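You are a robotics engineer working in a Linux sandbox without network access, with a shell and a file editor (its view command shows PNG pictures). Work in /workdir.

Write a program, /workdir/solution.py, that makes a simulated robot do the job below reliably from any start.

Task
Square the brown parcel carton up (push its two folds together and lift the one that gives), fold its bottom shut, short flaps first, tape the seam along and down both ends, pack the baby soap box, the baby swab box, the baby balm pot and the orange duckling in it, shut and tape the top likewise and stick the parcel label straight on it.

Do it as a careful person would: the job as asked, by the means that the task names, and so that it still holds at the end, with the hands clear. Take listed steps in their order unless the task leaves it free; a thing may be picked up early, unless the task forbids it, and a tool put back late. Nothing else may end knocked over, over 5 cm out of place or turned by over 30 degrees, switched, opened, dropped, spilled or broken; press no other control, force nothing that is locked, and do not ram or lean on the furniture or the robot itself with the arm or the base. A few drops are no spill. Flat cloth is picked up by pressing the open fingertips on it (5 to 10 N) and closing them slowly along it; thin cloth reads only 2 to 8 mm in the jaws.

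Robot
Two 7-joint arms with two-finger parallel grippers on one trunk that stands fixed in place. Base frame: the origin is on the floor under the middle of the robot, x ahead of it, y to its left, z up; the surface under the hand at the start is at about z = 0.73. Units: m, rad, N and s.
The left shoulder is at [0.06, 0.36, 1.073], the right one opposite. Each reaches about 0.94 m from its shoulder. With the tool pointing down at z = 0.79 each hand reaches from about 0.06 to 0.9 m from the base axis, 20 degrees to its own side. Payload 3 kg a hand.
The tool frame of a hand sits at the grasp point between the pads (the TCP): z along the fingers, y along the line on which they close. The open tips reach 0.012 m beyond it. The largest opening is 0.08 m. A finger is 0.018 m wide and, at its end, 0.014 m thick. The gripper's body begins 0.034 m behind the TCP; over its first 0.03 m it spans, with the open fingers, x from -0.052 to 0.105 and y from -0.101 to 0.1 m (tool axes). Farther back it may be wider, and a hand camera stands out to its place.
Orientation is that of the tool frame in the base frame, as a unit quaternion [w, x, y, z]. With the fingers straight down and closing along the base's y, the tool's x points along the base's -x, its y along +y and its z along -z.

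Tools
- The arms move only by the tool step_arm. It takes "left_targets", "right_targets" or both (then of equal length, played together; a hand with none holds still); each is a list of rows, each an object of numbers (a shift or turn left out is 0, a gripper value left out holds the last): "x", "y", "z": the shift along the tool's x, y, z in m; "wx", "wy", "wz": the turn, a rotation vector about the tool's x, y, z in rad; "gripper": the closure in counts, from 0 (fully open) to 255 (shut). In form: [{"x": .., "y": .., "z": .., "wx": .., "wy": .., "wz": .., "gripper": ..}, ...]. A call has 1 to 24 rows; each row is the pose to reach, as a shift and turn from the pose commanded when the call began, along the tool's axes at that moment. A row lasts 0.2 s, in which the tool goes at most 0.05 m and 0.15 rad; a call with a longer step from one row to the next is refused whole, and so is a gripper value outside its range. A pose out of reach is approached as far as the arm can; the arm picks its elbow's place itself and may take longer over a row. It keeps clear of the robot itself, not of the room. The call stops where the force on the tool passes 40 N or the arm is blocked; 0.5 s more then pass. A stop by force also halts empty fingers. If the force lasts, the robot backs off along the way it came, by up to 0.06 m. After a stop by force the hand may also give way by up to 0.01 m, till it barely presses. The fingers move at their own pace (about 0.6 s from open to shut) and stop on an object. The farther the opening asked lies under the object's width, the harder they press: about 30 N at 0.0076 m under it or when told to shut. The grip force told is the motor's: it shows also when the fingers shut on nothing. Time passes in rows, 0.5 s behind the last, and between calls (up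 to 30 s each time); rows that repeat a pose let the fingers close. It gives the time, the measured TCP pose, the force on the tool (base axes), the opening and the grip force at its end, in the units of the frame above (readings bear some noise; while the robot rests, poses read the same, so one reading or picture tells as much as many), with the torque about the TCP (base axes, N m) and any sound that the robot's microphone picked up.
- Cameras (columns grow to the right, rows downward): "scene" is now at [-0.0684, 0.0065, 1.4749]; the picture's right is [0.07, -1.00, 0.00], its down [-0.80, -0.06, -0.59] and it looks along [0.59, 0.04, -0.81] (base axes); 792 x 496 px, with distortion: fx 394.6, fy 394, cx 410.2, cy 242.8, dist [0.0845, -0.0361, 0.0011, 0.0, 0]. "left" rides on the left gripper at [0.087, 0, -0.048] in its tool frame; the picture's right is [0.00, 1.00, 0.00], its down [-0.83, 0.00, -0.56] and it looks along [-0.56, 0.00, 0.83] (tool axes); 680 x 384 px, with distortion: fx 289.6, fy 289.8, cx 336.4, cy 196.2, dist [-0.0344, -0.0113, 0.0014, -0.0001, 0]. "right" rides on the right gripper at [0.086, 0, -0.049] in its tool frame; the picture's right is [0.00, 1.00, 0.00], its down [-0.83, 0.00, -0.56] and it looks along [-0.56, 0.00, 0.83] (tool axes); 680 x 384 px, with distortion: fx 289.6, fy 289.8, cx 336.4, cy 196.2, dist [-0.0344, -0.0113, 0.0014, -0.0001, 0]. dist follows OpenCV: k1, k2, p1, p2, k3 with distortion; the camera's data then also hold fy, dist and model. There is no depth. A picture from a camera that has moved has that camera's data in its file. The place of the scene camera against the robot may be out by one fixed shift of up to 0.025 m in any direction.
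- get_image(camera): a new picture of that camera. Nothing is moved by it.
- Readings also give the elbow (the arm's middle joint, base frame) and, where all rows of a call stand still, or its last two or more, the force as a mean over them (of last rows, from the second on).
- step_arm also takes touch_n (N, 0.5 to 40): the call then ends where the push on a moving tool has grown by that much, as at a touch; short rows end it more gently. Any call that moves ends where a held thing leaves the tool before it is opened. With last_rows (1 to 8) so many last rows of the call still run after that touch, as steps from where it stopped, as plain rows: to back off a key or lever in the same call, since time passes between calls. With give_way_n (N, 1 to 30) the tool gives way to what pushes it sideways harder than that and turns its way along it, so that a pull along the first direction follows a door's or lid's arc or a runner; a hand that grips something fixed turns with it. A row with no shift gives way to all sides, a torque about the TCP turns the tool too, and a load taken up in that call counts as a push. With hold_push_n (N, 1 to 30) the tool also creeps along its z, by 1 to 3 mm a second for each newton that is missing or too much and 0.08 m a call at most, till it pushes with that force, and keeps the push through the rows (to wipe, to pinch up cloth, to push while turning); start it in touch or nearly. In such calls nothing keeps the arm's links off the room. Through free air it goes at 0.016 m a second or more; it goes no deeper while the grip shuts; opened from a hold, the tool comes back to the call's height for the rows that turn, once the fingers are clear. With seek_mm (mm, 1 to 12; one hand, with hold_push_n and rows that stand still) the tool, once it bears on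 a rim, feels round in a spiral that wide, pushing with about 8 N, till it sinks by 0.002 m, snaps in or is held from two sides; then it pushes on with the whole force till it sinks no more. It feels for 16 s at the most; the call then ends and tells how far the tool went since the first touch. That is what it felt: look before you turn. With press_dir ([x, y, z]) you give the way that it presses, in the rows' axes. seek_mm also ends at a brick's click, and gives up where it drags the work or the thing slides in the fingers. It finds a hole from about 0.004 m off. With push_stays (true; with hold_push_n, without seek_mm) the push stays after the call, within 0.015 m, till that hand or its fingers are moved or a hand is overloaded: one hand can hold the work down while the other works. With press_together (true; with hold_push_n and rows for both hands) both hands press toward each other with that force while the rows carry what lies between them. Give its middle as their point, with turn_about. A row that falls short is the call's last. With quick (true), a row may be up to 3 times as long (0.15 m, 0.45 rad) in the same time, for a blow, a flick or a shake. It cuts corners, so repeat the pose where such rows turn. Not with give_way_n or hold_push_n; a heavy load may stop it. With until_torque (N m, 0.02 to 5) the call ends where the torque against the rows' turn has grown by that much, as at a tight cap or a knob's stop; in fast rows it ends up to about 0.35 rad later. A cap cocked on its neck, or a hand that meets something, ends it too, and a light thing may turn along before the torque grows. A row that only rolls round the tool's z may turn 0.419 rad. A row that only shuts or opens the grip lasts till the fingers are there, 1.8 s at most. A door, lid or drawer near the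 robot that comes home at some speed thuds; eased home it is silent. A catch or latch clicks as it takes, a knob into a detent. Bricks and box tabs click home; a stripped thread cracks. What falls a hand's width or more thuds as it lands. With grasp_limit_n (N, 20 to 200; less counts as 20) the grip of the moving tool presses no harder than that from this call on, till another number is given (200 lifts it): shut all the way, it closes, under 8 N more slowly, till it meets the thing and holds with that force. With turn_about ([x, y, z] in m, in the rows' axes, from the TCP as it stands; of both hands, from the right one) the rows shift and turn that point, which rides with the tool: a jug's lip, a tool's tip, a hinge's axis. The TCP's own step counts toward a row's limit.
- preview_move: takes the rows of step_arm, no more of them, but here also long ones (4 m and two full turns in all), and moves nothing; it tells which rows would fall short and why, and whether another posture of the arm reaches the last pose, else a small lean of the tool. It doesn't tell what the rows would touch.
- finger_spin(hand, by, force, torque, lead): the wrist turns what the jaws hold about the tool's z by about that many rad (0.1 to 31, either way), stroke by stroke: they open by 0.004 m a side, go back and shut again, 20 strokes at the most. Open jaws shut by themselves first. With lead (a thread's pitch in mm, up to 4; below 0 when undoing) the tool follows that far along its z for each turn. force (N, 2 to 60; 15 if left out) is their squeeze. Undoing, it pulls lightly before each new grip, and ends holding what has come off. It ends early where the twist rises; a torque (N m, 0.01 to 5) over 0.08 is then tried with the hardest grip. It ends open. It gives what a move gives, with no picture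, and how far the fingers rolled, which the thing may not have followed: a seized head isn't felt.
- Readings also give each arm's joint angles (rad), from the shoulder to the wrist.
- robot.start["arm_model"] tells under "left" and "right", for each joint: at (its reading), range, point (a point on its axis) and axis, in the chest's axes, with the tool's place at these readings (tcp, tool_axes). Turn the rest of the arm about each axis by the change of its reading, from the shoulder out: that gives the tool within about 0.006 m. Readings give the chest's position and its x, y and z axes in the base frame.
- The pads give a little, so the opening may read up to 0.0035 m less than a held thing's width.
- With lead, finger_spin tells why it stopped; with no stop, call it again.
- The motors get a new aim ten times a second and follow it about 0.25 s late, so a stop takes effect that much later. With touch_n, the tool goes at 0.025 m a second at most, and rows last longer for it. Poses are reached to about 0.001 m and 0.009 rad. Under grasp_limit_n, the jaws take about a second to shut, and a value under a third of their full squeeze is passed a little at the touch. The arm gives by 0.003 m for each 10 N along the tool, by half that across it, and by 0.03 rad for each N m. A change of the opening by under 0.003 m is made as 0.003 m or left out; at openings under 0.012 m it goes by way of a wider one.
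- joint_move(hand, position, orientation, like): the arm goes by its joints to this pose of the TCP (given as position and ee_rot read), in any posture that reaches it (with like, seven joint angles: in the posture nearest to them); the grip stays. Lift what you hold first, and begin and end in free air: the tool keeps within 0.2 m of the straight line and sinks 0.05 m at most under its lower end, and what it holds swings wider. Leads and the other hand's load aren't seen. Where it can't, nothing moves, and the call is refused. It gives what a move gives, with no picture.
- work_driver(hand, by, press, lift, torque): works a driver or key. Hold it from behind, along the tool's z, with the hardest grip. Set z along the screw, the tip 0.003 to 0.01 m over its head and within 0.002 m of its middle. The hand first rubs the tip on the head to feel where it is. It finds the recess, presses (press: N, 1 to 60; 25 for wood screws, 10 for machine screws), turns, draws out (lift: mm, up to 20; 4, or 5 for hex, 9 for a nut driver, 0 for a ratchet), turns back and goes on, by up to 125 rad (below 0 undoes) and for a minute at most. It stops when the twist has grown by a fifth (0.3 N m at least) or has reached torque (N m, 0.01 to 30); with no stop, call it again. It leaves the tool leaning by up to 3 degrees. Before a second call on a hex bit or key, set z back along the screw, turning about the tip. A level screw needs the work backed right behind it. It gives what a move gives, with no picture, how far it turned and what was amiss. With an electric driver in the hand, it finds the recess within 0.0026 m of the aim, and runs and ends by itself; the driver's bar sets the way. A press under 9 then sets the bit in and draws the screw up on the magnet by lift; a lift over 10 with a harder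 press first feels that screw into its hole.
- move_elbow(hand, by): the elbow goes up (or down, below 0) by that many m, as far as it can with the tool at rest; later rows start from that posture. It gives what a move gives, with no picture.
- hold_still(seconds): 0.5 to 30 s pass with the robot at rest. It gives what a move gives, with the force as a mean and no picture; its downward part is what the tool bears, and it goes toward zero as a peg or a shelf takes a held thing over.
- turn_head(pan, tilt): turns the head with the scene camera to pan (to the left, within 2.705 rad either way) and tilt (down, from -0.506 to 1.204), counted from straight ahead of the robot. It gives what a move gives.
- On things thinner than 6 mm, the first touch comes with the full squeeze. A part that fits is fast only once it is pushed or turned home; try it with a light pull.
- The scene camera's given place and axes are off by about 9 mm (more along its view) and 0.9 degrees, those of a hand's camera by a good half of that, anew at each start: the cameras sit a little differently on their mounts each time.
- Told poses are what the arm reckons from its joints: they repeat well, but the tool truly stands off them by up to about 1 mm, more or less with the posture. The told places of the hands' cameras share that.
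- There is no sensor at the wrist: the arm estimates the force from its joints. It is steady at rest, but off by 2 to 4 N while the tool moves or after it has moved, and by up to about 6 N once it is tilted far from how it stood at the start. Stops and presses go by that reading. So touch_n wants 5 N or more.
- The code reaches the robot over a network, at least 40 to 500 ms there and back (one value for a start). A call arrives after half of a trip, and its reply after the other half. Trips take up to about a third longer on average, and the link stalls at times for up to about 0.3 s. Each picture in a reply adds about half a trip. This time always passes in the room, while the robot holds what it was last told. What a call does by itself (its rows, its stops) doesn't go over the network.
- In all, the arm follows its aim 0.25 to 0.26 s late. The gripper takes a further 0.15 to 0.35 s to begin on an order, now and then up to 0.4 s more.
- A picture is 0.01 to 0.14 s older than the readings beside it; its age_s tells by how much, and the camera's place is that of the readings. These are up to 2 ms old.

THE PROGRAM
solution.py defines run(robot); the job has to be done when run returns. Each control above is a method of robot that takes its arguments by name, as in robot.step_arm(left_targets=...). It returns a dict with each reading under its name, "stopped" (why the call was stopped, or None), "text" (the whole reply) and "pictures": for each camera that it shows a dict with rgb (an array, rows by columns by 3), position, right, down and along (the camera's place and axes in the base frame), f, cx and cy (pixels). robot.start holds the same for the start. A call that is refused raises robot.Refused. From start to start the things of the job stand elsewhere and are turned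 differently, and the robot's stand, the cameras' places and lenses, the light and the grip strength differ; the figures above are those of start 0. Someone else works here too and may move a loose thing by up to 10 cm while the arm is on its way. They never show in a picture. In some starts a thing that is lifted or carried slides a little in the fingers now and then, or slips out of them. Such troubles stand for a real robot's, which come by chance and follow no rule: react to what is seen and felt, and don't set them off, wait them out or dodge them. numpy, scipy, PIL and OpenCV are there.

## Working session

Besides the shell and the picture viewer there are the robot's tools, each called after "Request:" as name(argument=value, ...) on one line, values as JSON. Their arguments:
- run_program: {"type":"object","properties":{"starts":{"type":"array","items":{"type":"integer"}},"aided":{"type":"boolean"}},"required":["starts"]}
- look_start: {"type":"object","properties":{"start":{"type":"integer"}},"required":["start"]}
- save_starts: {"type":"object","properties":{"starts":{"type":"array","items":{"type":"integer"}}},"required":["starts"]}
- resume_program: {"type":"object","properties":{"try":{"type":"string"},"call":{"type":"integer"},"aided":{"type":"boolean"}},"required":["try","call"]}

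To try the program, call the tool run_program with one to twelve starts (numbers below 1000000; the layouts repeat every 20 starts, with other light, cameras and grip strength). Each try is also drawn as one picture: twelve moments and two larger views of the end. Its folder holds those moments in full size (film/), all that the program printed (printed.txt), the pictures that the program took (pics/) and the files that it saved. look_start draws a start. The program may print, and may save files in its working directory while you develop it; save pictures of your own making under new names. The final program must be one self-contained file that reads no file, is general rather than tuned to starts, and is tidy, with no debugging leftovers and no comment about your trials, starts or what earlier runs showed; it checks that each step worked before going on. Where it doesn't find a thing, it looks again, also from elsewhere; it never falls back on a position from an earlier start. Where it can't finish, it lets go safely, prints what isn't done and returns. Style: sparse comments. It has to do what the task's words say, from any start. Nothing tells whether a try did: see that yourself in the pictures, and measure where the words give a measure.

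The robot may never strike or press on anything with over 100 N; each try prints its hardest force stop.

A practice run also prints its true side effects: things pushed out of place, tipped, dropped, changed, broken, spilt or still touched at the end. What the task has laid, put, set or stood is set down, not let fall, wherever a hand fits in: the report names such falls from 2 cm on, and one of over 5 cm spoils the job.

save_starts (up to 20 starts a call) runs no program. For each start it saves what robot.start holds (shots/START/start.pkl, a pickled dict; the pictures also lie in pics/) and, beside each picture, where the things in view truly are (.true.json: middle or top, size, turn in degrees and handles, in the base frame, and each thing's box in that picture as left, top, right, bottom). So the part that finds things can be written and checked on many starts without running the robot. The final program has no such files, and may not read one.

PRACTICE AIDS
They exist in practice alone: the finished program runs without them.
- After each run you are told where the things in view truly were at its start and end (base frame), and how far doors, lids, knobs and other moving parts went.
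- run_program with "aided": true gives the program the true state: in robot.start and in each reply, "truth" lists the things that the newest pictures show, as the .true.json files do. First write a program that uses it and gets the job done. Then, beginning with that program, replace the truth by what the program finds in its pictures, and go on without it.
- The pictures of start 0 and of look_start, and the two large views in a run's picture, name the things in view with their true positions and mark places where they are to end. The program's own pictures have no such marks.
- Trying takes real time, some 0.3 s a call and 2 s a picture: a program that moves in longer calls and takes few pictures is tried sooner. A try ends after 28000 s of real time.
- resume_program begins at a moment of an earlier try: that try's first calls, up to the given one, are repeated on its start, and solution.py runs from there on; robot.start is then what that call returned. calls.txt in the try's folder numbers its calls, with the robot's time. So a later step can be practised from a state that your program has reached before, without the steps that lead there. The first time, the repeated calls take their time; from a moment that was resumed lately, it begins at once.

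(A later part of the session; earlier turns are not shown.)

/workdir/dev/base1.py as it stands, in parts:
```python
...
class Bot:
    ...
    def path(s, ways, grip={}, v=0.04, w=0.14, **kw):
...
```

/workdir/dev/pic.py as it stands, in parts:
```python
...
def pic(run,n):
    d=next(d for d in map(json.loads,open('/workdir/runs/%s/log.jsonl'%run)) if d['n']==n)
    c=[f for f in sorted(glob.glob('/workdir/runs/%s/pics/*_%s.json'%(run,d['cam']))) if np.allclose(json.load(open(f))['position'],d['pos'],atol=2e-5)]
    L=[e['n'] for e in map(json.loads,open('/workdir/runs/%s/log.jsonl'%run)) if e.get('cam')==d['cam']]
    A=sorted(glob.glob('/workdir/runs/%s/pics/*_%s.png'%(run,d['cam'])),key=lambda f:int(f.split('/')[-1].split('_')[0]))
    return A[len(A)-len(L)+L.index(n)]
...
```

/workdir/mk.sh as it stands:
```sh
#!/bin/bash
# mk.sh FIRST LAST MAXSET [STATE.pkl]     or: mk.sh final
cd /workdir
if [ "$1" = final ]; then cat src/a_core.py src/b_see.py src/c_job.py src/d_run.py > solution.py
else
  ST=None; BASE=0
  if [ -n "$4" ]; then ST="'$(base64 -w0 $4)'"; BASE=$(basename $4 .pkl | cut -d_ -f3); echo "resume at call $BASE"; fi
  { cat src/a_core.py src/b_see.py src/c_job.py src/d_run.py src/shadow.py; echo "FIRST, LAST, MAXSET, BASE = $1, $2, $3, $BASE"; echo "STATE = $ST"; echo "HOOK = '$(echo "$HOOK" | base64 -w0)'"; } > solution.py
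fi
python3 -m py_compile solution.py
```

```bash
cd /workdir; cat dev/lg.py; cat dev/sl.py; cat dev/pic.py; cat dev/mont.py
```

```text
import json,sys,numpy as np
np.set_printoptions(precision=3,suppress=True,linewidth=220)
def load(run): return [json.loads(l) for l in open('/workdir/runs/'+run+'/log.jsonl')]
if __name__=='__main__':
    L=load(sys.argv[1]); a,b=int(sys.argv[2]),int(sys.argv[3]); hands=sys.argv[4] if len(sys.argv)>4 else 'lr'; keys=sys.argv[5:]
    for d in L:
        if a<=d['n']<=b:
            o='%d %s %s '%(d['n'],d['m'][:5],d['at'].split('>')[-1])
            for h in ('left','right'):
                t=d['tool'][h]
                if h[0] in hands: o+='%s %s op %.4f F %s '%(h[0],np.array(t[0]),t[3],np.round(t[4]).astype(int))+(str(np.round(t[2],2)) if 'q' in hands else '')
            for k in keys:
                for n,t in d['T'].items():
                    if n==k or (len(k)>1 and k in n): o+=' | %s %s'%(n,' '.join(str(v) for v in t.values()))
            print(o,d['text'] or '',d['stopped'] or '')
"""sl.py RUNGLOB: slides of held things in the fingers, and things that moved by themselves"""
exec(open('/workdir/dev/data2.py').read())
H={'blue tape gun':('right',.0221),'baby soap box':('left',.0518),'baby swab box':('left',.0726),'baby balm pot':('left',.0499),'orange duckling':('left',.0381)}
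for d in [d for p in sys.argv[1:] for d in sorted(glob.glob('/workdir/runs/'+p))]:
    L=[json.loads(l) for l in open(d+'/log.jsonl')]; o=[]
    for k,(h,w) in H.items():
        ref=None; last=None; was=0
        for e in L:
            p,q,_,op,_=e['tool'][h]; t=e['T'].get(k); R=Rotation.from_quat(q[1:]+q[:1]).as_matrix(); fn=e['at'].split('>')[-1]
            if t is None or e['m']=='get_image' and 0: continue
            c=vec(*t['centre']); rel=R.T@(c-p); held=abs(op-w)<0.004 and np.linalg.norm(rel)<0.09
            if held:
                if ref is None: ref=rel
                elif np.linalg.norm(rel-ref)>(0.007 if 'gun' in k else 0.004): o.append('%s slid %s @%d %s'%(k.split()[1],((rel-ref)*1e3).round().astype(int).tolist(),e['n'],fn)); ref=rel
                was=e['n']
            else:
                if ref is None and last is not None and np.linalg.norm(c-last)>0.01 and e['n']-was>6 and np.linalg.norm(c-last)<0.13 and c[2]<0.77 and not any(x in e['at'] for x in ('fold','tape:','turn:','nudge')): o.append('%s moved %s @%d %s'%(k.split()[1],((c-last)*1e3).round().astype(int).tolist(),e['n'],fn))
                ref=None
            last=c
    print(d.split('/')[-1],*o,sep='; ')
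"""pic.py RUN CALL...: path of the picture taken at these get_image calls"""
import sys,glob,json,numpy as np
def pic(run,n):
    d=next(d for d in map(json.loads,open('/workdir/runs/%s/log.jsonl'%run)) if d['n']==n)
    c=[f for f in sorted(glob.glob('/workdir/runs/%s/pics/*_%s.json'%(run,d['cam']))) if np.allclose(json.load(open(f))['position'],d['pos'],atol=2e-5)]
    L=[e['n'] for e in map(json.loads,open('/workdir/runs/%s/log.jsonl'%run)) if e.get('cam')==d['cam']]
    A=sorted(glob.glob('/workdir/runs/%s/pics/*_%s.png'%(run,d['cam'])),key=lambda f:int(f.split('/')[-1].split('_')[0]))
    return A[len(A)-len(L)+L.index(n)]
if __name__=='__main__': print(*[pic(sys.argv[1],int(n)) for n in sys.argv[2:]])
import sys,cv2,numpy as np
# mont.py out cols scale [rot] files...
out=sys.argv[1]; cols=int(sys.argv[2]); sc=float(sys.argv[3]); fs=sys.argv[4:]
ims=[]
for f in fs:
    r=f.endswith(':r'); f=f[:-2] if r else f
    im=cv2.imread(f)
    if r: im=im[::-1,::-1].copy()
    im=cv2.resize(im,None,fx=sc,fy=sc,interpolation=cv2.INTER_CUBIC if sc>1 else cv2.INTER_AREA)
    cv2.putText(im,f.split('/')[-1][:-4],(4,14),0,0.5,(0,255,255),1)
    ims.append(im)
H=max(i.shape[0] for i in ims);W=max(i.shape[1] for i in ims)
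rows=(len(ims)+cols-1)//cols
G=np.zeros((rows*H,cols*W,3),np.uint8)
for k,i in enumerate(ims): G[k//cols*H:k//cols*H+i.shape[0],k%cols*W:k%cols*W+i.shape[1]]=i
cv2.imwrite(out,G)
```

```bash
cd /workdir; cat runs/089_start45/printed.txt | cut -c1-260; python3 dev/lg.py 089_start45 417 470 l duck | cut -c1-230 | awk 'NR%2==1'; python3 dev/lg.py 089_start45 549 562 r gun | cut -c1-300
```

```text
While trying to tape the top: stopped in row 5 (right hand): the held thing left the tool; the commanded pose is now the measured one
    at 557 step:1602 seal:1259 tape:1289 move:179
   ends [np.float64(1.0), np.float64(1.0)]
done 12 call 625 t=1373
417 step_ look:716 l [ 0.451 -0.145  1.08 ] op 0.0798 F [1 0 0]  | orange duckling [0.476, 0.212, 0.761] 168.0 0  
419 step_ look:716 l [0.503 0.185 0.981] op 0.0798 F [0 1 0]  | orange duckling [0.476, 0.212, 0.761] 168.0 0  
421 step_ take:1382 l [0.503 0.185 1.   ] op 0.0798 F [0 1 0]  | orange duckling [0.476, 0.212, 0.761] 168.0 0  
423 step_ take:1382 l [0.477 0.212 0.803] op 0.0517 F [0 0 0]  | orange duckling [0.476, 0.212, 0.761] 168.0 0  
425 step_ take:1389 l [0.476 0.213 0.797] op 0.0517 F [0 0 0]  | orange duckling [0.476, 0.212, 0.761] 168.0 0  
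427 step_ take:1393 l [0.476 0.213 0.757] op 0.0380 F [1 0 1]  | orange duckling [0.476, 0.213, 0.761] 168.0 0  
429 step_  l [0.4  0.25 0.85] op 0.0380 F [-1  1  0]  | orange duckling [0.4, 0.25, 0.854] 179.0 0  
431 step_  l [0.401 0.249 0.82 ] op 0.0795 F [ 0 -1 -2]  | orange duckling [0.39, 0.242, 0.761] -172.0 0  
433 step_ look:716 l [0.4  0.25 1.08] op 0.0795 F [ 0 -1 -2]  | orange duckling [0.39, 0.242, 0.761] -172.0 0  
435 step_ look:716 l [ 0.462 -0.159  1.007] op 0.0795 F [-1  1  0]  | orange duckling [0.39, 0.242, 0.761] -172.0 0  
437 step_ look:715 l [ 0.451 -0.146  1.08 ] op 0.0795 F [1 1 0]  | orange duckling [0.39, 0.242, 0.761] -172.0 0  
439 joint look:716 l [0.42 0.5  1.12] op 0.0795 F [ 1  0 -1]  | orange duckling [0.39, 0.242, 0.761] -172.0 0  
441 joint look:716 l [0.42 0.5  1.12] op 0.0795 F [ 1  0 -1]  | orange duckling [0.39, 0.242, 0.761] -172.0 0  
443 joint look:715 l [0.42 0.5  1.12] op 0.0795 F [ 1  0 -1]  | orange duckling [0.39, 0.242, 0.761] -172.0 0  
445 step_ look:716 l [0.504 0.185 0.98 ] op 0.0795 F [0 2 0]  | orange duckling [0.39, 0.242, 0.761] -172.0 0  
447 step_ look:716 l [0.503 0.185 1.08 ] op 0.0795 F [ 0  0 -1]  | orange duckling [0.39, 0.242, 0.761] -172.0 0  
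449 step_ look:716 l [0.418 0.214 0.98 ] op 0.0795 F [-1  1 -1]  | orange duckling [0.39, 0.242, 0.761] -172.0 0  
451 step_ take:1382 l [0.419 0.214 1.   ] op 0.0795 F [ 0  1 -1]  | orange duckling [0.39, 0.242, 0.761] -172.0 0  
453 step_ take:1382 l [0.39  0.242 0.802] op 0.0515 F [-1 -1  0]  | orange duckling [0.39, 0.242, 0.761] -172.0 0  
455 step_ take:1389 l [0.391 0.242 0.797] op 0.0515 F [ 0  0 -1]  | orange duckling [0.39, 0.242, 0.761] -172.0 0  
457 step_ take:1393 l [0.39  0.243 0.757] op 0.0380 F [ 1 -1 -1]  | orange duckling [0.39, 0.243, 0.761] -171.0 0  
459 step_ pack:1353 l [ 0.473 -0.088  0.98 ] op 0.0380 F [ 0  1 -1]  | orange duckling [0.474, -0.087, 0.984] 31.0 17  
461 get_i snap:708 l [ 0.494 -0.171  0.97 ] op 0.0380 F [-1  1 -1]  | orange duckling [0.494, -0.171, 0.974] -5.0 0  
463 step_ pack:1355 l [ 0.502 -0.172  0.834] op 0.0380 F [ 0  0 -2]  | orange duckling [0.502, -0.172, 0.839] -5.0 0  
465 step_ release:1403 l [ 0.502 -0.171  0.801] op 0.0500 F [0 1 0]  | orange duckling [0.502, -0.171, 0.802] -5.0 0  
467 step_ pack:1357 l [ 0.494 -0.171  0.97 ] op 0.0500 F [ 0  1 -1]  | orange duckling [0.502, -0.171, 0.802] -5.0 0  
469 joint look:716 l [ 0.451 -0.145  1.08 ] op 0.0500 F [1 1 0]  | orange duckling [0.502, -0.171, 0.802] -5.0 0  
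549 step_ take_gun:931 r [ 0.469 -0.627  0.759] op 0.0580 F [1 1 0]  | blue tape gun [0.509, -0.61, 0.759] 0.0 0  
550 step_ take_gun:932 r [ 0.469 -0.627  0.758] op 0.0220 F [ 1 -1  1]  | blue tape gun [0.509, -0.61, 0.759] 0.0 0  
551 step_ take_gun:935 r [ 0.469 -0.627  0.859] op 0.0220 F [ 2  1 -4]  | blue tape gun [0.509, -0.61, 0.86] 0.0 0  
552 joint tape:1286 r [ 0.468 -0.627  0.859] op 0.0220 F [ 0  3 -3]  | blue tape gun [0.509, -0.61, 0.86] 0.0 0  
553 step_ tape:1286 r [ 0.468 -0.627  0.86 ] op 0.0220 F [ 0  2 -2]  | blue tape gun [0.509, -0.61, 0.86] 0.0 0  
554 get_i snap:708 r [ 0.468 -0.627  0.86 ] op 0.0220 F [ 0  2 -2]  | blue tape gun [0.509, -0.61, 0.86] 0.0 0  
555 get_i snap:708 r [ 0.468 -0.627  0.86 ] op 0.0220 F [ 0  2 -2]  | blue tape gun [0.509, -0.61, 0.86] 0.0 0  
556 step_ tape:1288 r [ 0.468 -0.627  0.86 ] op 0.0220 F [ 1  2 -3]  | blue tape gun [0.509, -0.61, 0.86] 0.0 0  
557 step_ tape:1289 r [ 0.515 -0.559  0.907] op 0.0000 F [0 0 0]  | blue tape gun [0.473, -0.603, 0.759] 10.0 0  stopped in row 5 (right hand): the held thing left the tool; the commanded pose is now the measured one
558 hold_ let_go:860 r [ 0.515 -0.559  0.907] op 0.0000 F [0 0 0]  | blue tape gun [0.473, -0.603, 0.759] 10.0 0  
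559 step_ let_go:875 r [ 0.516 -0.559  1.078] op 0.0000 F [2 1 0]  | blue tape gun [0.473, -0.603, 0.759] 10.0 0  
560 joint let_go:876 r [ 0.516 -0.559  1.079] op 0.0000 F [ 1  0 -1]  | blue tape gun [0.473, -0.603, 0.759] 10.0 0  
561 joint let_go:876 r [ 0.42 -0.62  1.12] op 0.0000 F [ 1  1 -1]  | blue tape gun [0.473, -0.603, 0.759] 10.0 0  
562 joint look:716 r [ 0.549 -0.256  1.095] op 0.0000 F [0 1 0]   
```

View /workdir/runs/089_start45/film.png

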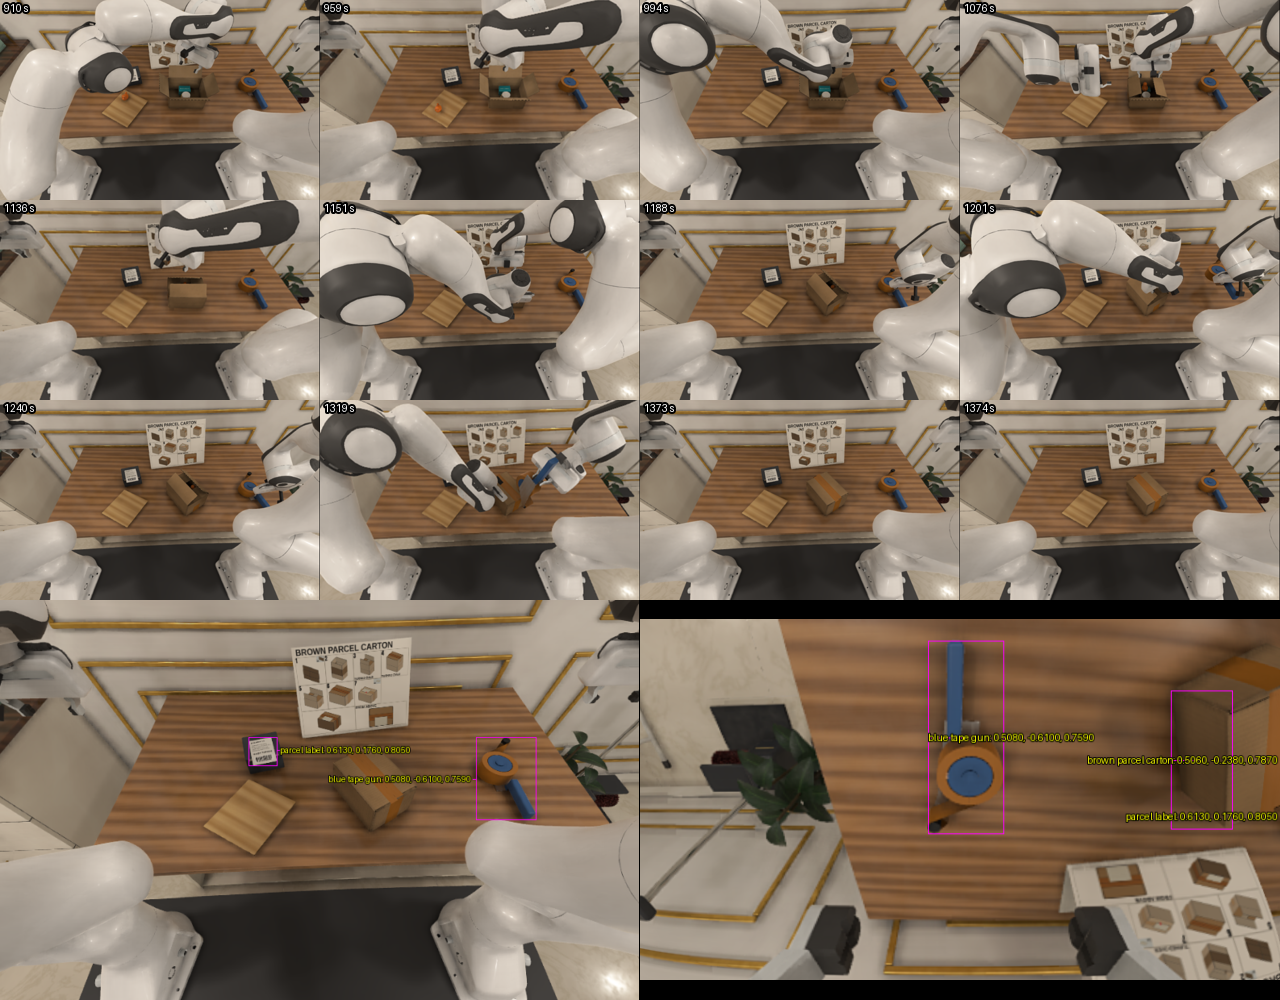

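```bash
cd /workdir; cp -r src src_090; ./mk.sh 0 14 8
```

```text
(no output)
```

Request:
run_program(starts=[81,88,89,93,94,95,96,98], aided=true)

```text
start 81: the program ran to its end; ended at 1555 s after 690 calls; force stops 0; side effects: none; picture: runs/090_start81/film.png
truly, at the start (base frame, m): brown parcel carton middle [0.42, -0.332, 0.732], turned -24.0 degrees; baby soap box middle [0.4, 0.111, 0.754], turned -51.0 degrees; brown parcel carton inside top [0.4, -0.378, 0.808], turned -24.0 degrees; baby swab box middle [0.413, -0.027, 0.759], turned -41.0 degrees; baby balm pot middle [0.337, 0.049, 0.758], turned -135.0 degrees; orange duckling middle [0.475, 0.035, 0.761], turned 155.0 degrees; parcel label middle [0.617, 0.084, 0.805], turned -96.0 degrees; brown parcel carton back bottom flap middle [0.52, -0.479, 0.741], turned to 0.0 degrees (shut 90.0, open 0.0); brown parcel carton front bottom flap middle [0.382, -0.418, 0.732], turned to 0.0 degrees (shut 90.0, open 0.0); blue tape gun middle [0.422, -0.579, 0.759], turned -1.0 degrees; brown parcel carton left bottom flap middle [0.357, -0.402, 0.738], turned to 0.0 degrees (shut 90.0, open 0.0); gift board middle [0.408, 0.042, 0.734], turned -135.0 degrees; brown parcel carton back wall middle [0.558, -0.393, 0.741], turned to 178.0 degrees (shut 90.0, open 0.0); brown parcel carton left wall middle [0.393, -0.32, 0.738], turned to 2.0 degrees (shut 90.0, open 0.0); label feeder middle [0.642, 0.081, 0.767], turned -96.0 degrees; brown parcel carton back top flap middle [0.595, -0.307, 0.741], turned to 0.0 degrees (shut 90.0, open 0.0)
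truly, at the end (base frame, m): brown parcel carton middle [0.445, -0.315, 0.787], turned 165.0 degrees; parcel label middle [0.475, -0.215, 0.845], turned -106.0 degrees; blue tape gun middle [0.422, -0.579, 0.759], turned -1.0 degrees; brown parcel carton front top flap middle [0.455, -0.278, 0.843], turned to 89.9 degrees (shut 90.0, open 0.0)
truly, parts that move: brown parcel carton back bottom flap turns from 90 (shut) to 0 (open) degrees: 0 at the start, -13.3 to 90.3 on the way, 90 at the end; brown parcel carton front bottom flap turns from 90 (shut) to 0 (open) degrees: 0 at the start, -0.2 to 90.3 on the way, 90 at the end; brown parcel carton left bottom flap turns from 90 (shut) to 0 (open) degrees: 0 at the start, 0 to 112.5 on the way, 89.7 at the end; brown parcel carton back wall turns from 90 (shut) to 0 (open) degrees: 178 at the start, 45 to 178 on the way, 92.1 at the end; brown parcel carton left wall turns from 90 (shut) to 0 (open) degrees: 2 at the start, 2 to 135 on the way, 87.9 at the end; brown parcel carton back top flap turns from 90 (shut) to 0 (open) degrees: 0 at the start, -79.5 to 90.3 on the way, 90 at the end; brown parcel carton left top flap turns from 90 (shut) to 0 (open) degrees: 0 at the start, -80.4 to 110.3 on the way, 89.7 at the end; brown parcel carton front top flap turns from 90 (shut) to 0 (open) degrees: 0 at the start, -78.9 to 90.3 on the way, 89.9 at the end
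   ends [np.float64(0.0), np.float64(1.0)]
   ends [np.float64(0.05555555555555555), np.float64(1.0)]
done 14 call 690 t=1555

start 88: the program ran to its end; ended at 1452 s after 689 calls; force stops 0; side effects: none; picture: runs/090_start88/film.png
truly, at the start (base frame, m): brown parcel carton middle [0.467, -0.281, 0.732], turned -15.0 degrees; baby soap box middle [0.479, 0.072, 0.754], turned 152.0 degrees; brown parcel carton inside top [0.454, -0.329, 0.808], turned -15.0 degrees; baby swab box middle [0.413, 0.193, 0.759], turned 162.0 degrees; baby balm pot middle [0.512, 0.153, 0.758], turned 68.0 degrees; orange duckling middle [0.38, 0.112, 0.761], turned -2.0 degrees; parcel label middle [0.717, 0.096, 0.805], turned -85.0 degrees; gift board middle [0.444, 0.132, 0.734], turned 68.0 degrees; brown parcel carton left wall middle [0.438, -0.273, 0.738], turned to 2.0 degrees (shut 90.0, open 0.0); brown parcel carton left bottom flap middle [0.414, -0.36, 0.738], turned to 0.0 degrees (shut 90.0, open 0.0); brown parcel carton front bottom flap middle [0.442, -0.372, 0.732], turned to 0.0 degrees (shut 90.0, open 0.0); brown parcel carton back wall middle [0.611, -0.321, 0.741], turned to 178.0 degrees (shut 90.0, open 0.0); brown parcel carton left top flap middle [0.461, -0.186, 0.738], turned to 0.0 degrees (shut 90.0, open 0.0); brown parcel carton back bottom flap middle [0.587, -0.411, 0.741], turned to 0.0 degrees (shut 90.0, open 0.0); brown parcel carton front top flap middle [0.491, -0.191, 0.732], turned to 0.0 degrees (shut 90.0, open 0.0); brown parcel carton back top flap middle [0.636, -0.23, 0.741], turned to 0.0 degrees (shut 90.0, open 0.0)
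truly, at the end (base frame, m): brown parcel carton middle [0.446, -0.231, 0.787], turned 165.0 degrees; parcel label middle [0.473, -0.128, 0.846], turned -105.0 degrees; blue tape gun middle [0.504, -0.523, 0.759], turned -26.0 degrees
truly, parts that move: brown parcel carton left wall turns from 90 (shut) to 0 (open) degrees: 2 at the start, 2 to 135 on the way, 87.5 at the end; brown parcel carton left bottom flap turns from 90 (shut) to 0 (open) degrees: 0 at the start, 0 to 112.2 on the way, 89.7 at the end; brown parcel carton front bottom flap turns from 90 (shut) to 0 (open) degrees: 0 at the start, 0 to 90.3 on the way, 90 at the end; brown parcel carton back wall turns from 90 (shut) to 0 (open) degrees: 178 at the start, 45 to 178 on the way, 92.5 at the end; brown parcel carton left top flap turns from 90 (shut) to 0 (open) degrees: 0 at the start, -80 to 109.3 on the way, 89.8 at the end; brown parcel carton back bottom flap turns from 90 (shut) to 0 (open) degrees: 0 at the start, -24.6 to 90.3 on the way, 90 at the end; brown parcel carton front top flap turns from 90 (shut) to 0 (open) degrees: 0 at the start, -79.6 to 90.3 on the way, 89.4 at the end; brown parcel carton back top flap turns from 90 (shut) to 0 (open) degrees: 0 at the start, -79.7 to 90.3 on the way, 90.1 at the end
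   ends [np.float64(1.0), np.float64(1.0)]
While trying to pack the baby balm pot: the baby balm pot has been moved
    at 408 step:1602 <lambda>:853 pack:1347 take:1387
  ! 463 pack:1356>release:1402 ['the left forearm leant on something, up to 4 N']
   ends [np.float64(1.0), np.float64(1.0)]
done 14 call 689 t=1452

start 89: the program ran to its end; ended at 1629 s after 690 calls; force stops 0; side effects: none; picture: runs/090_start89/film.png
truly, at the start (base frame, m): brown parcel carton middle [0.401, -0.064, 0.732], turned -32.0 degrees; baby soap box middle [0.336, 0.271, 0.754], turned 4.0 degrees; brown parcel carton inside top [0.375, -0.106, 0.808], turned -32.0 degrees; baby swab box middle [0.457, 0.202, 0.759], turned 14.0 degrees; baby balm pot middle [0.351, 0.184, 0.758], turned -80.0 degrees; orange duckling middle [0.442, 0.288, 0.761], turned -150.0 degrees; parcel label middle [0.589, 0.231, 0.805], turned -87.0 degrees; label feeder middle [0.615, 0.233, 0.767], turned -87.0 degrees; gift board middle [0.398, 0.237, 0.734], turned -80.0 degrees; parcel leaflet middle [0.85, -0.068, 0.863], turned -81.0 degrees; brown parcel carton back wall middle [0.529, -0.142, 0.741], turned to 178.0 degrees (shut 90.0, open 0.0); brown parcel carton back top flap middle [0.578, -0.062, 0.741], turned to 0.0 degrees (shut 90.0, open 0.0); brown parcel carton back bottom flap middle [0.48, -0.222, 0.741], turned to 0.0 degrees (shut 90.0, open 0.0); brown parcel carton left top flap middle [0.422, 0.029, 0.738], turned to 0.0 degrees (shut 90.0, open 0.0); brown parcel carton front top flap middle [0.45, 0.016, 0.732], turned to 0.0 degrees (shut 90.0, open 0.0); blue tape gun middle [0.447, -0.416, 0.759], turned 10.0 degrees
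truly, at the end (base frame, m): brown parcel carton middle [0.453, -0.233, 0.787], turned 165.0 degrees; parcel label middle [0.476, -0.13, 0.845], turned -106.0 degrees; blue tape gun middle [0.448, -0.416, 0.759], turned 11.0 degrees
truly, parts that move: brown parcel carton back wall turns from 90 (shut) to 0 (open) degrees: 178 at the start, 45 to 178 on the way, 92.5 at the end; brown parcel carton back top flap turns from 90 (shut) to 0 (open) degrees: 0 at the start, -80.4 to 90.3 on the way, 90.2 at the end; brown parcel carton back bottom flap turns from 90 (shut) to 0 (open) degrees: 0 at the start, -24.8 to 90.3 on the way, 90 at the end; brown parcel carton left top flap turns from 90 (shut) to 0 (open) degrees: 0 at the start, -80.8 to 111.7 on the way, 89.9 at the end; brown parcel carton front top flap turns from 90 (shut) to 0 (open) degrees: 0 at the start, -80.4 to 90.3 on the way, 90.1 at the end; brown parcel carton front bottom flap turns from 90 (shut) to 0 (open) degrees: 0 at the start, -0.4 to 90.3 on the way, 90 at the end; brown parcel carton left bottom flap turns from 90 (shut) to 0 (open) degrees: 0 at the start, 0 to 113.2 on the way, 89.7 at the end; brown parcel carton left wall turns from 90 (shut) to 0 (open) degrees: 2 at the start, 2 to 135 on the way, 87.5 at the end
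   ends [np.float64(1.0), np.float64(1.0)]
   ends [np.float64(1.0), np.float64(1.0)]
done 14 call 690 t=1629

start 93: the program ran to its end; ended at 1553 s after 710 calls; force stops 0; side effects: none; picture: runs/090_start93/film.png
truly, at the start (base frame, m): brown parcel carton middle [0.405, -0.237, 0.732], turned 31.0 degrees; baby soap box middle [0.452, 0.323, 0.754], turned -102.0 degrees; brown parcel carton inside top [0.431, -0.28, 0.808], turned 31.0 degrees; baby swab box middle [0.354, 0.225, 0.759], turned -92.0 degrees; baby balm pot middle [0.364, 0.331, 0.758], turned 174.0 degrees; orange duckling middle [0.441, 0.216, 0.761], turned 104.0 degrees; parcel label middle [0.588, 0.157, 0.805], turned -108.0 degrees; label feeder middle [0.613, 0.149, 0.767], turned -108.0 degrees; brown parcel carton back bottom flap middle [0.582, -0.242, 0.741], turned to 0.0 degrees (shut 90.0, open 0.0); brown parcel carton front bottom flap middle [0.453, -0.318, 0.732], turned to 0.0 degrees (shut 90.0, open 0.0); brown parcel carton back wall middle [0.534, -0.161, 0.741], turned to 178.0 degrees (shut 90.0, open 0.0); brown parcel carton left bottom flap middle [0.425, -0.33, 0.738], turned to 0.0 degrees (shut 90.0, open 0.0); brown parcel carton right wall middle [0.56, -0.145, 0.734], turned to 2.0 degrees (shut 90.0, open 0.0); blue tape gun middle [0.419, -0.469, 0.759], turned -13.0 degrees; brown parcel carton left wall middle [0.38, -0.253, 0.738], turned to 2.0 degrees (shut 90.0, open 0.0); brown parcel carton back top flap middle [0.486, -0.08, 0.741], turned to 0.0 degrees (shut 90.0, open 0.0)
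truly, at the end (base frame, m): brown parcel carton middle [0.443, -0.231, 0.787], turned 165.0 degrees; parcel label middle [0.473, -0.128, 0.845], turned -105.0 degrees; blue tape gun middle [0.419, -0.467, 0.759], turned -13.0 degrees; gift board middle [0.404, 0.272, 0.734], turned 174.0 degrees
truly, parts that move: brown parcel carton back bottom flap turns from 90 (shut) to 0 (open) degrees: 0 at the start, -18.5 to 90.3 on the way, 90 at the end; brown parcel carton front bottom flap turns from 90 (shut) to 0 (open) degrees: 0 at the start, -0.3 to 90.3 on the way, 90 at the end; brown parcel carton back wall turns from 90 (shut) to 0 (open) degrees: 178 at the start, 45 to 178 on the way, 90.9 at the end; brown parcel carton left bottom flap turns from 90 (shut) to 0 (open) degrees: 0 at the start, 0 to 114 on the way, 89.7 at the end; brown parcel carton right wall turns from 90 (shut) to 0 (open) degrees: 2 at the start, 2 to 90 on the way, 89.1 at the end; brown parcel carton left wall turns from 90 (shut) to 0 (open) degrees: 2 at the start, 2 to 135 on the way, 89.1 at the end; brown parcel carton back top flap turns from 90 (shut) to 0 (open) degrees: 0 at the start, -80 to 90.3 on the way, 90.1 at the end; brown parcel carton right top flap turns from 90 (shut) to 0 (open) degrees: -0 at the start, -80.3 to 113.5 on the way, 89.8 at the end
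   ends [np.float64(1.0), np.float64(1.0)]
   ends [np.float64(1.0), np.float64(1.0)]
done 14 call 710 t=1552

start 94: the program ran to its end; ended at 1446 s after 729 calls; force stops 0; side effects: none; picture: runs/090_start94/film.png
truly, at the start (base frame, m): brown parcel carton middle [0.563, -0.013, 0.732], turned 9.0 degrees; baby soap box middle [0.516, 0.205, 0.754], turned 130.0 degrees; brown parcel carton inside top [0.571, -0.062, 0.808], turned 9.0 degrees; baby swab box middle [0.5, 0.343, 0.759], turned 140.0 degrees; baby balm pot middle [0.577, 0.269, 0.758], turned 46.0 degrees; orange duckling middle [0.439, 0.28, 0.761], turned -24.0 degrees; parcel label middle [0.734, 0.281, 0.805], turned -68.0 degrees; gift board middle [0.506, 0.275, 0.734], turned 46.0 degrees; brown parcel carton left bottom flap middle [0.548, -0.107, 0.738], turned to 0.0 degrees (shut 90.0, open 0.0); brown parcel carton front bottom flap middle [0.578, -0.106, 0.732], turned to 0.0 degrees (shut 90.0, open 0.0); brown parcel carton back bottom flap middle [0.726, -0.081, 0.741], turned to 0.0 degrees (shut 90.0, open 0.0); brown parcel carton left wall middle [0.533, -0.018, 0.738], turned to 2.0 degrees (shut 90.0, open 0.0); brown parcel carton back wall middle [0.711, 0.011, 0.741], turned to 178.0 degrees (shut 90.0, open 0.0); brown parcel carton left top flap middle [0.518, 0.07, 0.738], turned to 0.0 degrees (shut 90.0, open 0.0); blue tape gun middle [0.543, -0.364, 0.759], turned -2.0 degrees; brown parcel carton front top flap middle [0.547, 0.079, 0.732], turned to 0.0 degrees (shut 90.0, open 0.0)
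truly, at the end (base frame, m): brown parcel carton middle [0.447, -0.232, 0.788], turned 165.0 degrees; parcel label middle [0.476, -0.129, 0.845], turned -105.0 degrees
truly, parts that move: brown parcel carton left bottom flap turns from 90 (shut) to 0 (open) degrees: 0 at the start, 0 to 112.6 on the way, 89.7 at the end; brown parcel carton front bottom flap turns from 90 (shut) to 0 (open) degrees: 0 at the start, -0.4 to 90.3 on the way, 89.9 at the end; brown parcel carton back bottom flap turns from 90 (shut) to 0 (open) degrees: 0 at the start, -24.9 to 90.3 on the way, 89.9 at the end; brown parcel carton left wall turns from 90 (shut) to 0 (open) degrees: 2 at the start, 2 to 135 on the way, 87.6 at the end; brown parcel carton back wall turns from 90 (shut) to 0 (open) degrees: 178 at the start, 45 to 178 on the way, 92.4 at the end; brown parcel carton left top flap turns from 90 (shut) to 0 (open) degrees: 0 at the start, -81.2 to 112 on the way, 89.8 at the end; brown parcel carton front top flap turns from 90 (shut) to 0 (open) degrees: 0 at the start, -83 to 90.3 on the way, 90 at the end; brown parcel carton back top flap turns from 90 (shut) to 0 (open) degrees: 0 at the start, -78.8 to 90.3 on the way, 90.2 at the end
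While trying to square the carton up: the carton has been moved
    at 111 step:1602 square:955 square_up:1027 confirm2:1576 confirm:758
While trying to tape the bottom: the tape gun has been moved
    at 219 step:1602 seal:1258 take_gun:930 confirm2:1576 confirm:758
   ends [np.float64(1.0), np.float64(0.0)]
While trying to open the top: the carton has been moved
    at 342 step:1602 open_up:1140 lead:1180 confirm2:1576 confirm:758
While trying to tape the top: the tape gun has been moved
    at 576 step:1602 seal:1258 take_gun:930 confirm2:1576 confirm:758
   ends [np.float64(1.0), np.float64(0.0)]
done 14 call 729 t=1446

start 95: the program ran to its end; ended at 1568 s after 727 calls; force stops 0; side effects: none; picture: runs/090_start95/film.png
truly, at the start (base frame, m): brown parcel carton middle [0.494, -0.199, 0.732], turned -15.0 degrees; baby soap box middle [0.432, 0.116, 0.754], turned 23.0 degrees; brown parcel carton inside top [0.481, -0.247, 0.808], turned -15.0 degrees; baby swab box middle [0.568, 0.09, 0.759], turned 33.0 degrees; baby balm pot middle [0.474, 0.038, 0.758], turned -61.0 degrees; orange duckling middle [0.526, 0.167, 0.761], turned -131.0 degrees; parcel label middle [0.747, 0.16, 0.805], turned -65.0 degrees; brown parcel carton left bottom flap middle [0.441, -0.278, 0.738], turned to 0.0 degrees (shut 90.0, open 0.0); brown parcel carton front bottom flap middle [0.469, -0.29, 0.732], turned to 0.0 degrees (shut 90.0, open 0.0); brown parcel carton left wall middle [0.465, -0.191, 0.738], turned to 2.0 degrees (shut 90.0, open 0.0); brown parcel carton back bottom flap middle [0.614, -0.329, 0.741], turned to 0.0 degrees (shut 90.0, open 0.0); brown parcel carton back wall middle [0.639, -0.239, 0.741], turned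 to 178.0 degrees (shut 90.0, open 0.0); gift board middle [0.501, 0.104, 0.734], turned -61.0 degrees; brown parcel carton left top flap middle [0.489, -0.105, 0.738], turned to 0.0 degrees (shut 90.0, open 0.0); brown parcel carton front top flap middle [0.519, -0.109, 0.732], turned to 0.0 degrees (shut 90.0, open 0.0); brown parcel carton back top flap middle [0.664, -0.149, 0.741], turned to 0.0 degrees (shut 90.0, open 0.0)
truly, at the end (base frame, m): brown parcel carton middle [0.444, -0.255, 0.787], turned 165.0 degrees; parcel label middle [0.474, -0.153, 0.845], turned -106.0 degrees; blue tape gun middle [0.565, -0.463, 0.759], turned -15.0 degrees
truly, parts that move: brown parcel carton left bottom flap turns from 90 (shut) to 0 (open) degrees: 0 at the start, 0 to 114.2 on the way, 89.7 at the end; brown parcel carton front bottom flap turns from 90 (shut) to 0 (open) degrees: 0 at the start, 0 to 90.3 on the way, 90 at the end; brown parcel carton left wall turns from 90 (shut) to 0 (open) degrees: 2 at the start, 2 to 135 on the way, 89.1 at the end; brown parcel carton back bottom flap turns from 90 (shut) to 0 (open) degrees: 0 at the start, -14.6 to 90.3 on the way, 90 at the end; brown parcel carton back wall turns from 90 (shut) to 0 (open) degrees: 178 at the start, 45 to 178 on the way, 90.9 at the end; brown parcel carton left top flap turns from 90 (shut) to 0 (open) degrees: 0 at the start, -80.8 to 112.1 on the way, 89.9 at the end; brown parcel carton front top flap turns from 90 (shut) to 0 (open) degrees: 0 at the start, -79.7 to 90.3 on the way, 90 at the end; brown parcel carton back top flap turns from 90 (shut) to 0 (open) degrees: 0 at the start, -79.9 to 90.3 on the way, 90.2 at the end
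While trying to tape the bottom: stopped in row 20 (right hand): the held thing left the tool; the commanded pose is now the measured one
    at 252 step:1602 seal:1260 put_gun:939 move:179
   ends [np.float64(0.0), np.float64(1.0)]
   ends [np.float64(1.0), np.float64(1.0)]
While trying to put the tape gun back: stopped in row 6 (right hand): the held thing left the tool; the commanded pose is now the measured one
    at 685 step:1602 <lambda>:856 lay_gun:923 take_gun:935 move:179
While trying to put the tape gun back: stopped in row 7 (right hand): the held thing left the tool; the commanded pose is now the measured one
    at 699 step:1602 <lambda>:856 lay_gun:923 take_gun:935 move:179
done 14 call 727 t=1568

start 96: the program ran to its end; ended at 1720 s after 834 calls; force stops 2, the hardest at 40 N; side effects: none; picture: runs/090_start96/film.png
truly, at the start (base frame, m): brown parcel carton middle [0.476, -0.196, 0.732], turned -10.0 degrees; baby soap box middle [0.514, 0.284, 0.754], turned -81.0 degrees; brown parcel carton inside top [0.467, -0.244, 0.808], turned -10.0 degrees; baby swab box middle [0.457, 0.157, 0.759], turned -71.0 degrees; baby balm pot middle [0.43, 0.261, 0.758], turned -165.0 degrees; orange duckling middle [0.542, 0.18, 0.761], turned 125.0 degrees; parcel label middle [0.686, 0.091, 0.805], turned -96.0 degrees; gift board middle [0.487, 0.219, 0.734], turned -165.0 degrees; label feeder middle [0.712, 0.089, 0.767], turned -96.0 degrees; brown parcel carton left bottom flap middle [0.43, -0.279, 0.738], turned to 0.0 degrees (shut 90.0, open 0.0); brown parcel carton left wall middle [0.446, -0.19, 0.738], turned to 2.0 degrees (shut 90.0, open 0.0); brown parcel carton front bottom flap middle [0.459,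 -0.288, 0.732], turned to 0.0 degrees (shut 90.0, open 0.0); brown parcel carton back bottom flap middle [0.607, -0.315, 0.741], turned to 0.0 degrees (shut 90.0, open 0.0); brown parcel carton back wall middle [0.623, -0.223, 0.741], turned to 178.0 degrees (shut 90.0, open 0.0); brown parcel carton left top flap middle [0.463, -0.102, 0.738], turned to 0.0 degrees (shut 90.0, open 0.0); brown parcel carton front top flap middle [0.493, -0.103, 0.732], turned to 0.0 degrees (shut 90.0, open 0.0)
truly, at the end (base frame, m): brown parcel carton middle [0.449, -0.232, 0.787], turned 165.0 degrees; parcel label middle [0.47, -0.13, 0.846], turned -106.0 degrees; blue tape gun middle [0.513, -0.495, 0.759], turned 1.0 degrees
truly, parts that move: brown parcel carton left bottom flap turns from 90 (shut) to 0 (open) degrees: 0 at the start, 0 to 113.4 on the way, 89.7 at the end; brown parcel carton left wall turns from 90 (shut) to 0 (open) degrees: 2 at the start, 2 to 135 on the way, 87.5 at the end; brown parcel carton front bottom flap turns from 90 (shut) to 0 (open) degrees: 0 at the start, -0.2 to 90.3 on the way, 90 at the end; brown parcel carton back bottom flap turns from 90 (shut) to 0 (open) degrees: 0 at the start, -25.1 to 90.3 on the way, 90 at the end; brown parcel carton back wall turns from 90 (shut) to 0 (open) degrees: 178 at the start, 45 to 178 on the way, 92.5 at the end; brown parcel carton left top flap turns from 90 (shut) to 0 (open) degrees: 0 at the start, -89 to 133.6 on the way, 89.7 at the end; brown parcel carton front top flap turns from 90 (shut) to 0 (open) degrees: 0 at the start, -80.7 to 90.3 on the way, 89.5 at the end; brown parcel carton back top flap turns from 90 (shut) to 0 (open) degrees: 0 at the start, -79.8 to 90.3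 on the way, 89.9 at the end
   ends [np.float64(1.0), np.float64(1.0)]
While trying to pack the baby balm pot: stopped in row 5 (left hand): the held thing left the tool; the commanded pose is now the measured one
    at 448 step:1602 <lambda>:853 pack:1353 carry:196 rise:192 move:179
  ! 473 pack:1353 ['heard: thud']
While trying to pack the baby balm pot: stopped in row 12 (left hand): the held thing left the tool; the commanded pose is now the measured one
    at 473 step:1602 <lambda>:853 pack:1353 carry:200 move:179
While trying to pack the baby balm pot: the carton has been moved
    at 512 step:1602 <lambda>:853 pack:1354 confirm2:1576 confirm:758
While trying to fold the top shut: stopped in row 17 (left hand): the force on the tool passed its limit at 40 N (the readings are from after the stop); the commanded pose is now the measured one
    at 599 step:1602 shut:1064 fold_shorts:1087 move:179
   ends [np.float64(1.0), np.float64(1.0)]
done 14 call 834 t=1720

start 98: the program ran to its end; ended at 1487 s after 728 calls; force stops 0; side effects: none; picture: runs/090_start98/film.png
truly, at the start (base frame, m): brown parcel carton middle [0.43, -0.16, 0.732], turned -18.0 degrees; baby soap box middle [0.495, 0.124, 0.754], turned -175.0 degrees; brown parcel carton inside top [0.415, -0.207, 0.808], turned -18.0 degrees; baby swab box middle [0.373, 0.189, 0.759], turned -165.0 degrees; baby balm pot middle [0.478, 0.21, 0.758], turned 101.0 degrees; orange duckling middle [0.39, 0.103, 0.761], turned 31.0 degrees; parcel label middle [0.631, 0.279, 0.805], turned -118.0 degrees; brown parcel carton back wall middle [0.573, -0.207, 0.741], turned to 178.0 degrees (shut 90.0, open 0.0); brown parcel carton back bottom flap middle [0.543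, -0.296, 0.741], turned to 0.0 degrees (shut 90.0, open 0.0); brown parcel carton back top flap middle [0.602, -0.118, 0.741], turned to 0.0 degrees (shut 90.0, open 0.0); brown parcel carton front bottom flap middle [0.401, -0.249, 0.732], turned to 0.0 degrees (shut 90.0, open 0.0); brown parcel carton left wall middle [0.402, -0.151, 0.738], turned to 2.0 degrees (shut 90.0, open 0.0); brown parcel carton left bottom flap middle [0.374, -0.236, 0.738], turned to 0.0 degrees (shut 90.0, open 0.0); blue tape gun middle [0.455, -0.414, 0.759], turned -7.0 degrees; brown parcel carton front top flap middle [0.459, -0.071, 0.732], turned to 0.0 degrees (shut 90.0, open 0.0); brown parcel carton left top flap middle [0.43, -0.065, 0.738], turned to 0.0 degrees (shut 90.0, open 0.0)
truly, at the end (base frame, m): brown parcel carton middle [0.442, -0.23, 0.788], turned 165.0 degrees; parcel label middle [0.473, -0.129, 0.845], turned -105.0 degrees; blue tape gun middle [0.456, -0.411, 0.759], turned -6.0 degrees
truly, parts that move: brown parcel carton back wall turns from 90 (shut) to 0 (open) degrees: 178 at the start, 45 to 178 on the way, 90.5 at the end; brown parcel carton back bottom flap turns from 90 (shut) to 0 (open) degrees: 0 at the start, -14.5 to 90.3 on the way, 89.9 at the end; brown parcel carton back top flap turns from 90 (shut) to 0 (open) degrees: 0 at the start, -78.5 to 90.3 on the way, 90 at the end; brown parcel carton front bottom flap turns from 90 (shut) to 0 (open) degrees: 0 at the start, -0.6 to 90.3 on the way, 89.9 at the end; brown parcel carton left wall turns from 90 (shut) to 0 (open) degrees: 2 at the start, 2 to 135 on the way, 89.5 at the end; brown parcel carton left bottom flap turns from 90 (shut) to 0 (open) degrees: 0 at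 the start, 0 to 113.4 on the way, 89.7 at the end; brown parcel carton front top flap turns from 90 (shut) to 0 (open) degrees: 0 at the start, -81.9 to 90.3 on the way, 89.9 at the end; brown parcel carton left top flap turns from 90 (shut) to 0 (open) degrees: 0 at the start, -81 to 114.1 on the way, 89.7 at the end
While trying to tape the bottom: stopped in row 6 (right hand): the held thing left the tool; the commanded pose is now the measured one
    at 224 step:1602 seal:1258 take_gun:935 move:179
   ends [np.float64(1.0), np.float64(1.0)]
   ends [np.float64(0.0), np.float64(1.0)]
done 14 call 728 t=1487
```

```bash
cd /workdir; cat > dev/ends.py <<'E'
import sys,json
sys.path.insert(0,'/workdir/dev')
from pic import pic
for run in sys.argv[1:]:
    L=[json.loads(l) for l in open('/workdir/runs/%s/log.jsonl'%run)]
    print(*[pic(run,d['n']) for d in L if d['m']=='get_image' and 'ends_taped' in d['at']])
E
python3 dev/mont.py /tmp/e1.png 4 0.5 $(python3 dev/ends.py 090_start81 090_start94 090_start95 090_start98); grep -n -A60 '== 9' runs/090_start96/full.txt | cut -c1-170 | head -70
```

```text
75:== 9 pack the baby balm pot call 430 t=896
76-  436 find carton 0.454 -0.161 266 93 -46 -43 -43 -43 err -2 -1 0 -0 -2 1 -0 0 share 0.78
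77-  440 find pot 0.430 0.262 -8 err -0 1 0 share 1.00
78-    at 448 step:1602 <lambda>:853 pack:1353 carry:196 rise:192 move:179
79:== 9 pack the baby balm pot call 451 t=936
80-  460 find carton 0.454 -0.162 266 92 -47 -43 -43 -43 err -2 -1 0 -1 -3 1 -0 0 share 0.78
81-  464 find pot 0.430 0.263 -17 err 1 1 0 share 1.00
82-  ! 473 pack:1353 ['heard: thud']
83-    at 473 step:1602 <lambda>:853 pack:1353 carry:200 move:179
84:== 9 pack the baby balm pot call 476 t=984
85-  485 find carton 0.453 -0.161 266 93 -46 -44 -43 -44 err -1 -1 0 -0 -2 -0 1 -0 share 0.75
86-  501 find pot 0.473 0.044 -19 err 1 1 0 tilt 180 share 1.00
87-  512 confirm carton 0.453 -0.161 266 93 -46 -44 -43 -44 err 10 40 -1 -0 5 -0 0 -0
88-    at 512 step:1602 <lambda>:853 pack:1354 confirm2:1576 confirm:758
89:== 9 pack the baby balm pot call 521 t=1062
90-  530 find carton 0.441 -0.201 267 92 -54 -42 -42 -44 err -2 -0 -0 -0 -2 1 1 -0 share 0.74
91-  534 find pot 0.470 0.046 -48 err 1 1 0 tilt 180 share 1.00
92-  545 confirm carton 0.441 -0.201 267 92 -54 -42 -42 -44 err -2 -0 -0 -0 -2 1 1 -0
93:== 9 pack the baby balm pot call 550 t=1117
94-== 10 pack the orange duckling call 554 t=1121
95-  560 find carton 0.442 -0.200 267 92 -53 -44 -43 -43 err -1 0 -0 -0 -2 0 1 0 share 0.76
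96-  564 find duckling 0.543 0.181 304 err 1 1 -1 share 0.99
97-  576 confirm carton 0.442 -0.200 267 92 -53 -44 -43 -43 err -1 0 -0 -0 -2 0 1 0
98-== 10 pack the orange duckling call 581 t=1173
99-== 11 fold the top shut call 585 t=1179
100-  591 find carton 0.442 -0.200 267 93 -54 -44 -43 -43 err -1 0 -0 0 -2 -0 0 0 share 0.71
101-  597 confirm carton 0.442 -0.200 267 93 -54 -44 -43 -43 err -1 0 -0 0 -2 -0 0 0
102-    at 599 step:1602 shut:1064 fold_shorts:1087 move:179
103-== 11 fold the top shut call 603 t=1216
104-  607 find carton 0.439 -0.267 266 92 -39 30 -43 -43 err -0 2 0 -0 -0 0 0 0 share 0.73
105-  613 confirm carton 0.439 -0.267 266 92 -39 30 -43 -43 err -0 2 0 -0 -0 0 0 0
106-== 11 fold the top shut call 617 t=1247
107-  624 find carton 0.437 -0.295 266 91 70 58 -43 -43 err 0 -0 1 -1 -3 0 -0 1 share 0.83
108-  630 confirm carton 0.437 -0.295 266 91 70 58 -43 -43 err 0 -0 1 -1 -3 0 -0 1
109-== 11 fold the top shut call 646 t=1311
110-  653 find carton 0.440 -0.297 265 91 87 85 53 46 err -0 -0 1 -2 -1 -4 0 1 share 0.78
111-== 12 tape the top call 653 t=1327
112-  659 confirm carton 0.440 -0.297 265 91 87 85 53 46 err -0 -0 1 -2 -1 -4 0 1
113-== 12 tape the top call 664 t=1353
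114-  671 find carton 0.433 -0.189 209 92 88 86 61 45 err -1 1 -1 -0 -1 -3 9 1 share 0.70
115-  677 confirm carton 0.433 -0.189 209 92 88 86 61 45 err -1 1 -1 -0 -1 -3 9 1
116-== 12 tape the top call 682 t=1391
117-  689 find carton 0.472 -0.167 209 92 84 88 59 73 err -1 0 -1 -0 -5 -1 7 28 share 0.75
118-  692 find gun 0.650 -0.660 0 err -1 -0 0 share 0.99
119-  697 confirm gun 0.650 -0.660 0 err -1 -0 0
120-  704 confirm carton 0.472 -0.167 209 92 84 88 59 73 err -1 0 -1 -0 -5 -1 7 28
121-== 12 tape the top call 731 t=1513
122-  741 find carton 0.472 -0.167 209 94 90 90 81 86 err -1 0 -0 1 1 -0 -9 -3 share 0.69
123-== 13 stick the label on call 748 t=1545
124-  752 find carton 0.472 -0.168 209 94 90 89 81 86 err -1 0 0 2 0 -1 -9 -4 share 0.68
125-  758 confirm carton 0.472 -0.168 209 94 90 89 81 86 err -1 0 0 2 0 -1 -9 -4
126-== 13 stick the label on call 762 t=1576
127-  769 find carton 0.471 -0.157 165 95 90 89 88 84 err 0 0 -0 3 0 -1 -2 -5 share 0.78
128-  773 find label 0.687 0.093 -6 err 1 2 0 share 1.00
129-  778 confirm label 0.687 0.093 -6 err 1 2 0
130-  790 confirm carton 0.471 -0.157 165 95 90 89 88 84 err 0 0 -0 3 0 -1 -2 -5
131-== 13 stick the label on call 805 t=1673
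132-  812 find carton 0.465 -0.157 165 95 89 90 88 84 err -1 0 -0 2 -1 0 -2 -6 share 0.77
133-== 14 put the tape gun back call 812 t=1685
134-  816 find gun 0.650 -0.660 -0 err -1 -1 -0 share 0.99
135-  821 confirm gun 0.650 -0.660 -0 err -1 -1 -0
136-== 14 put the tape gun back call 828 t=1712
137-  832 find gun 0.655 -0.541 1 err -0 1 0 share 0.99
```

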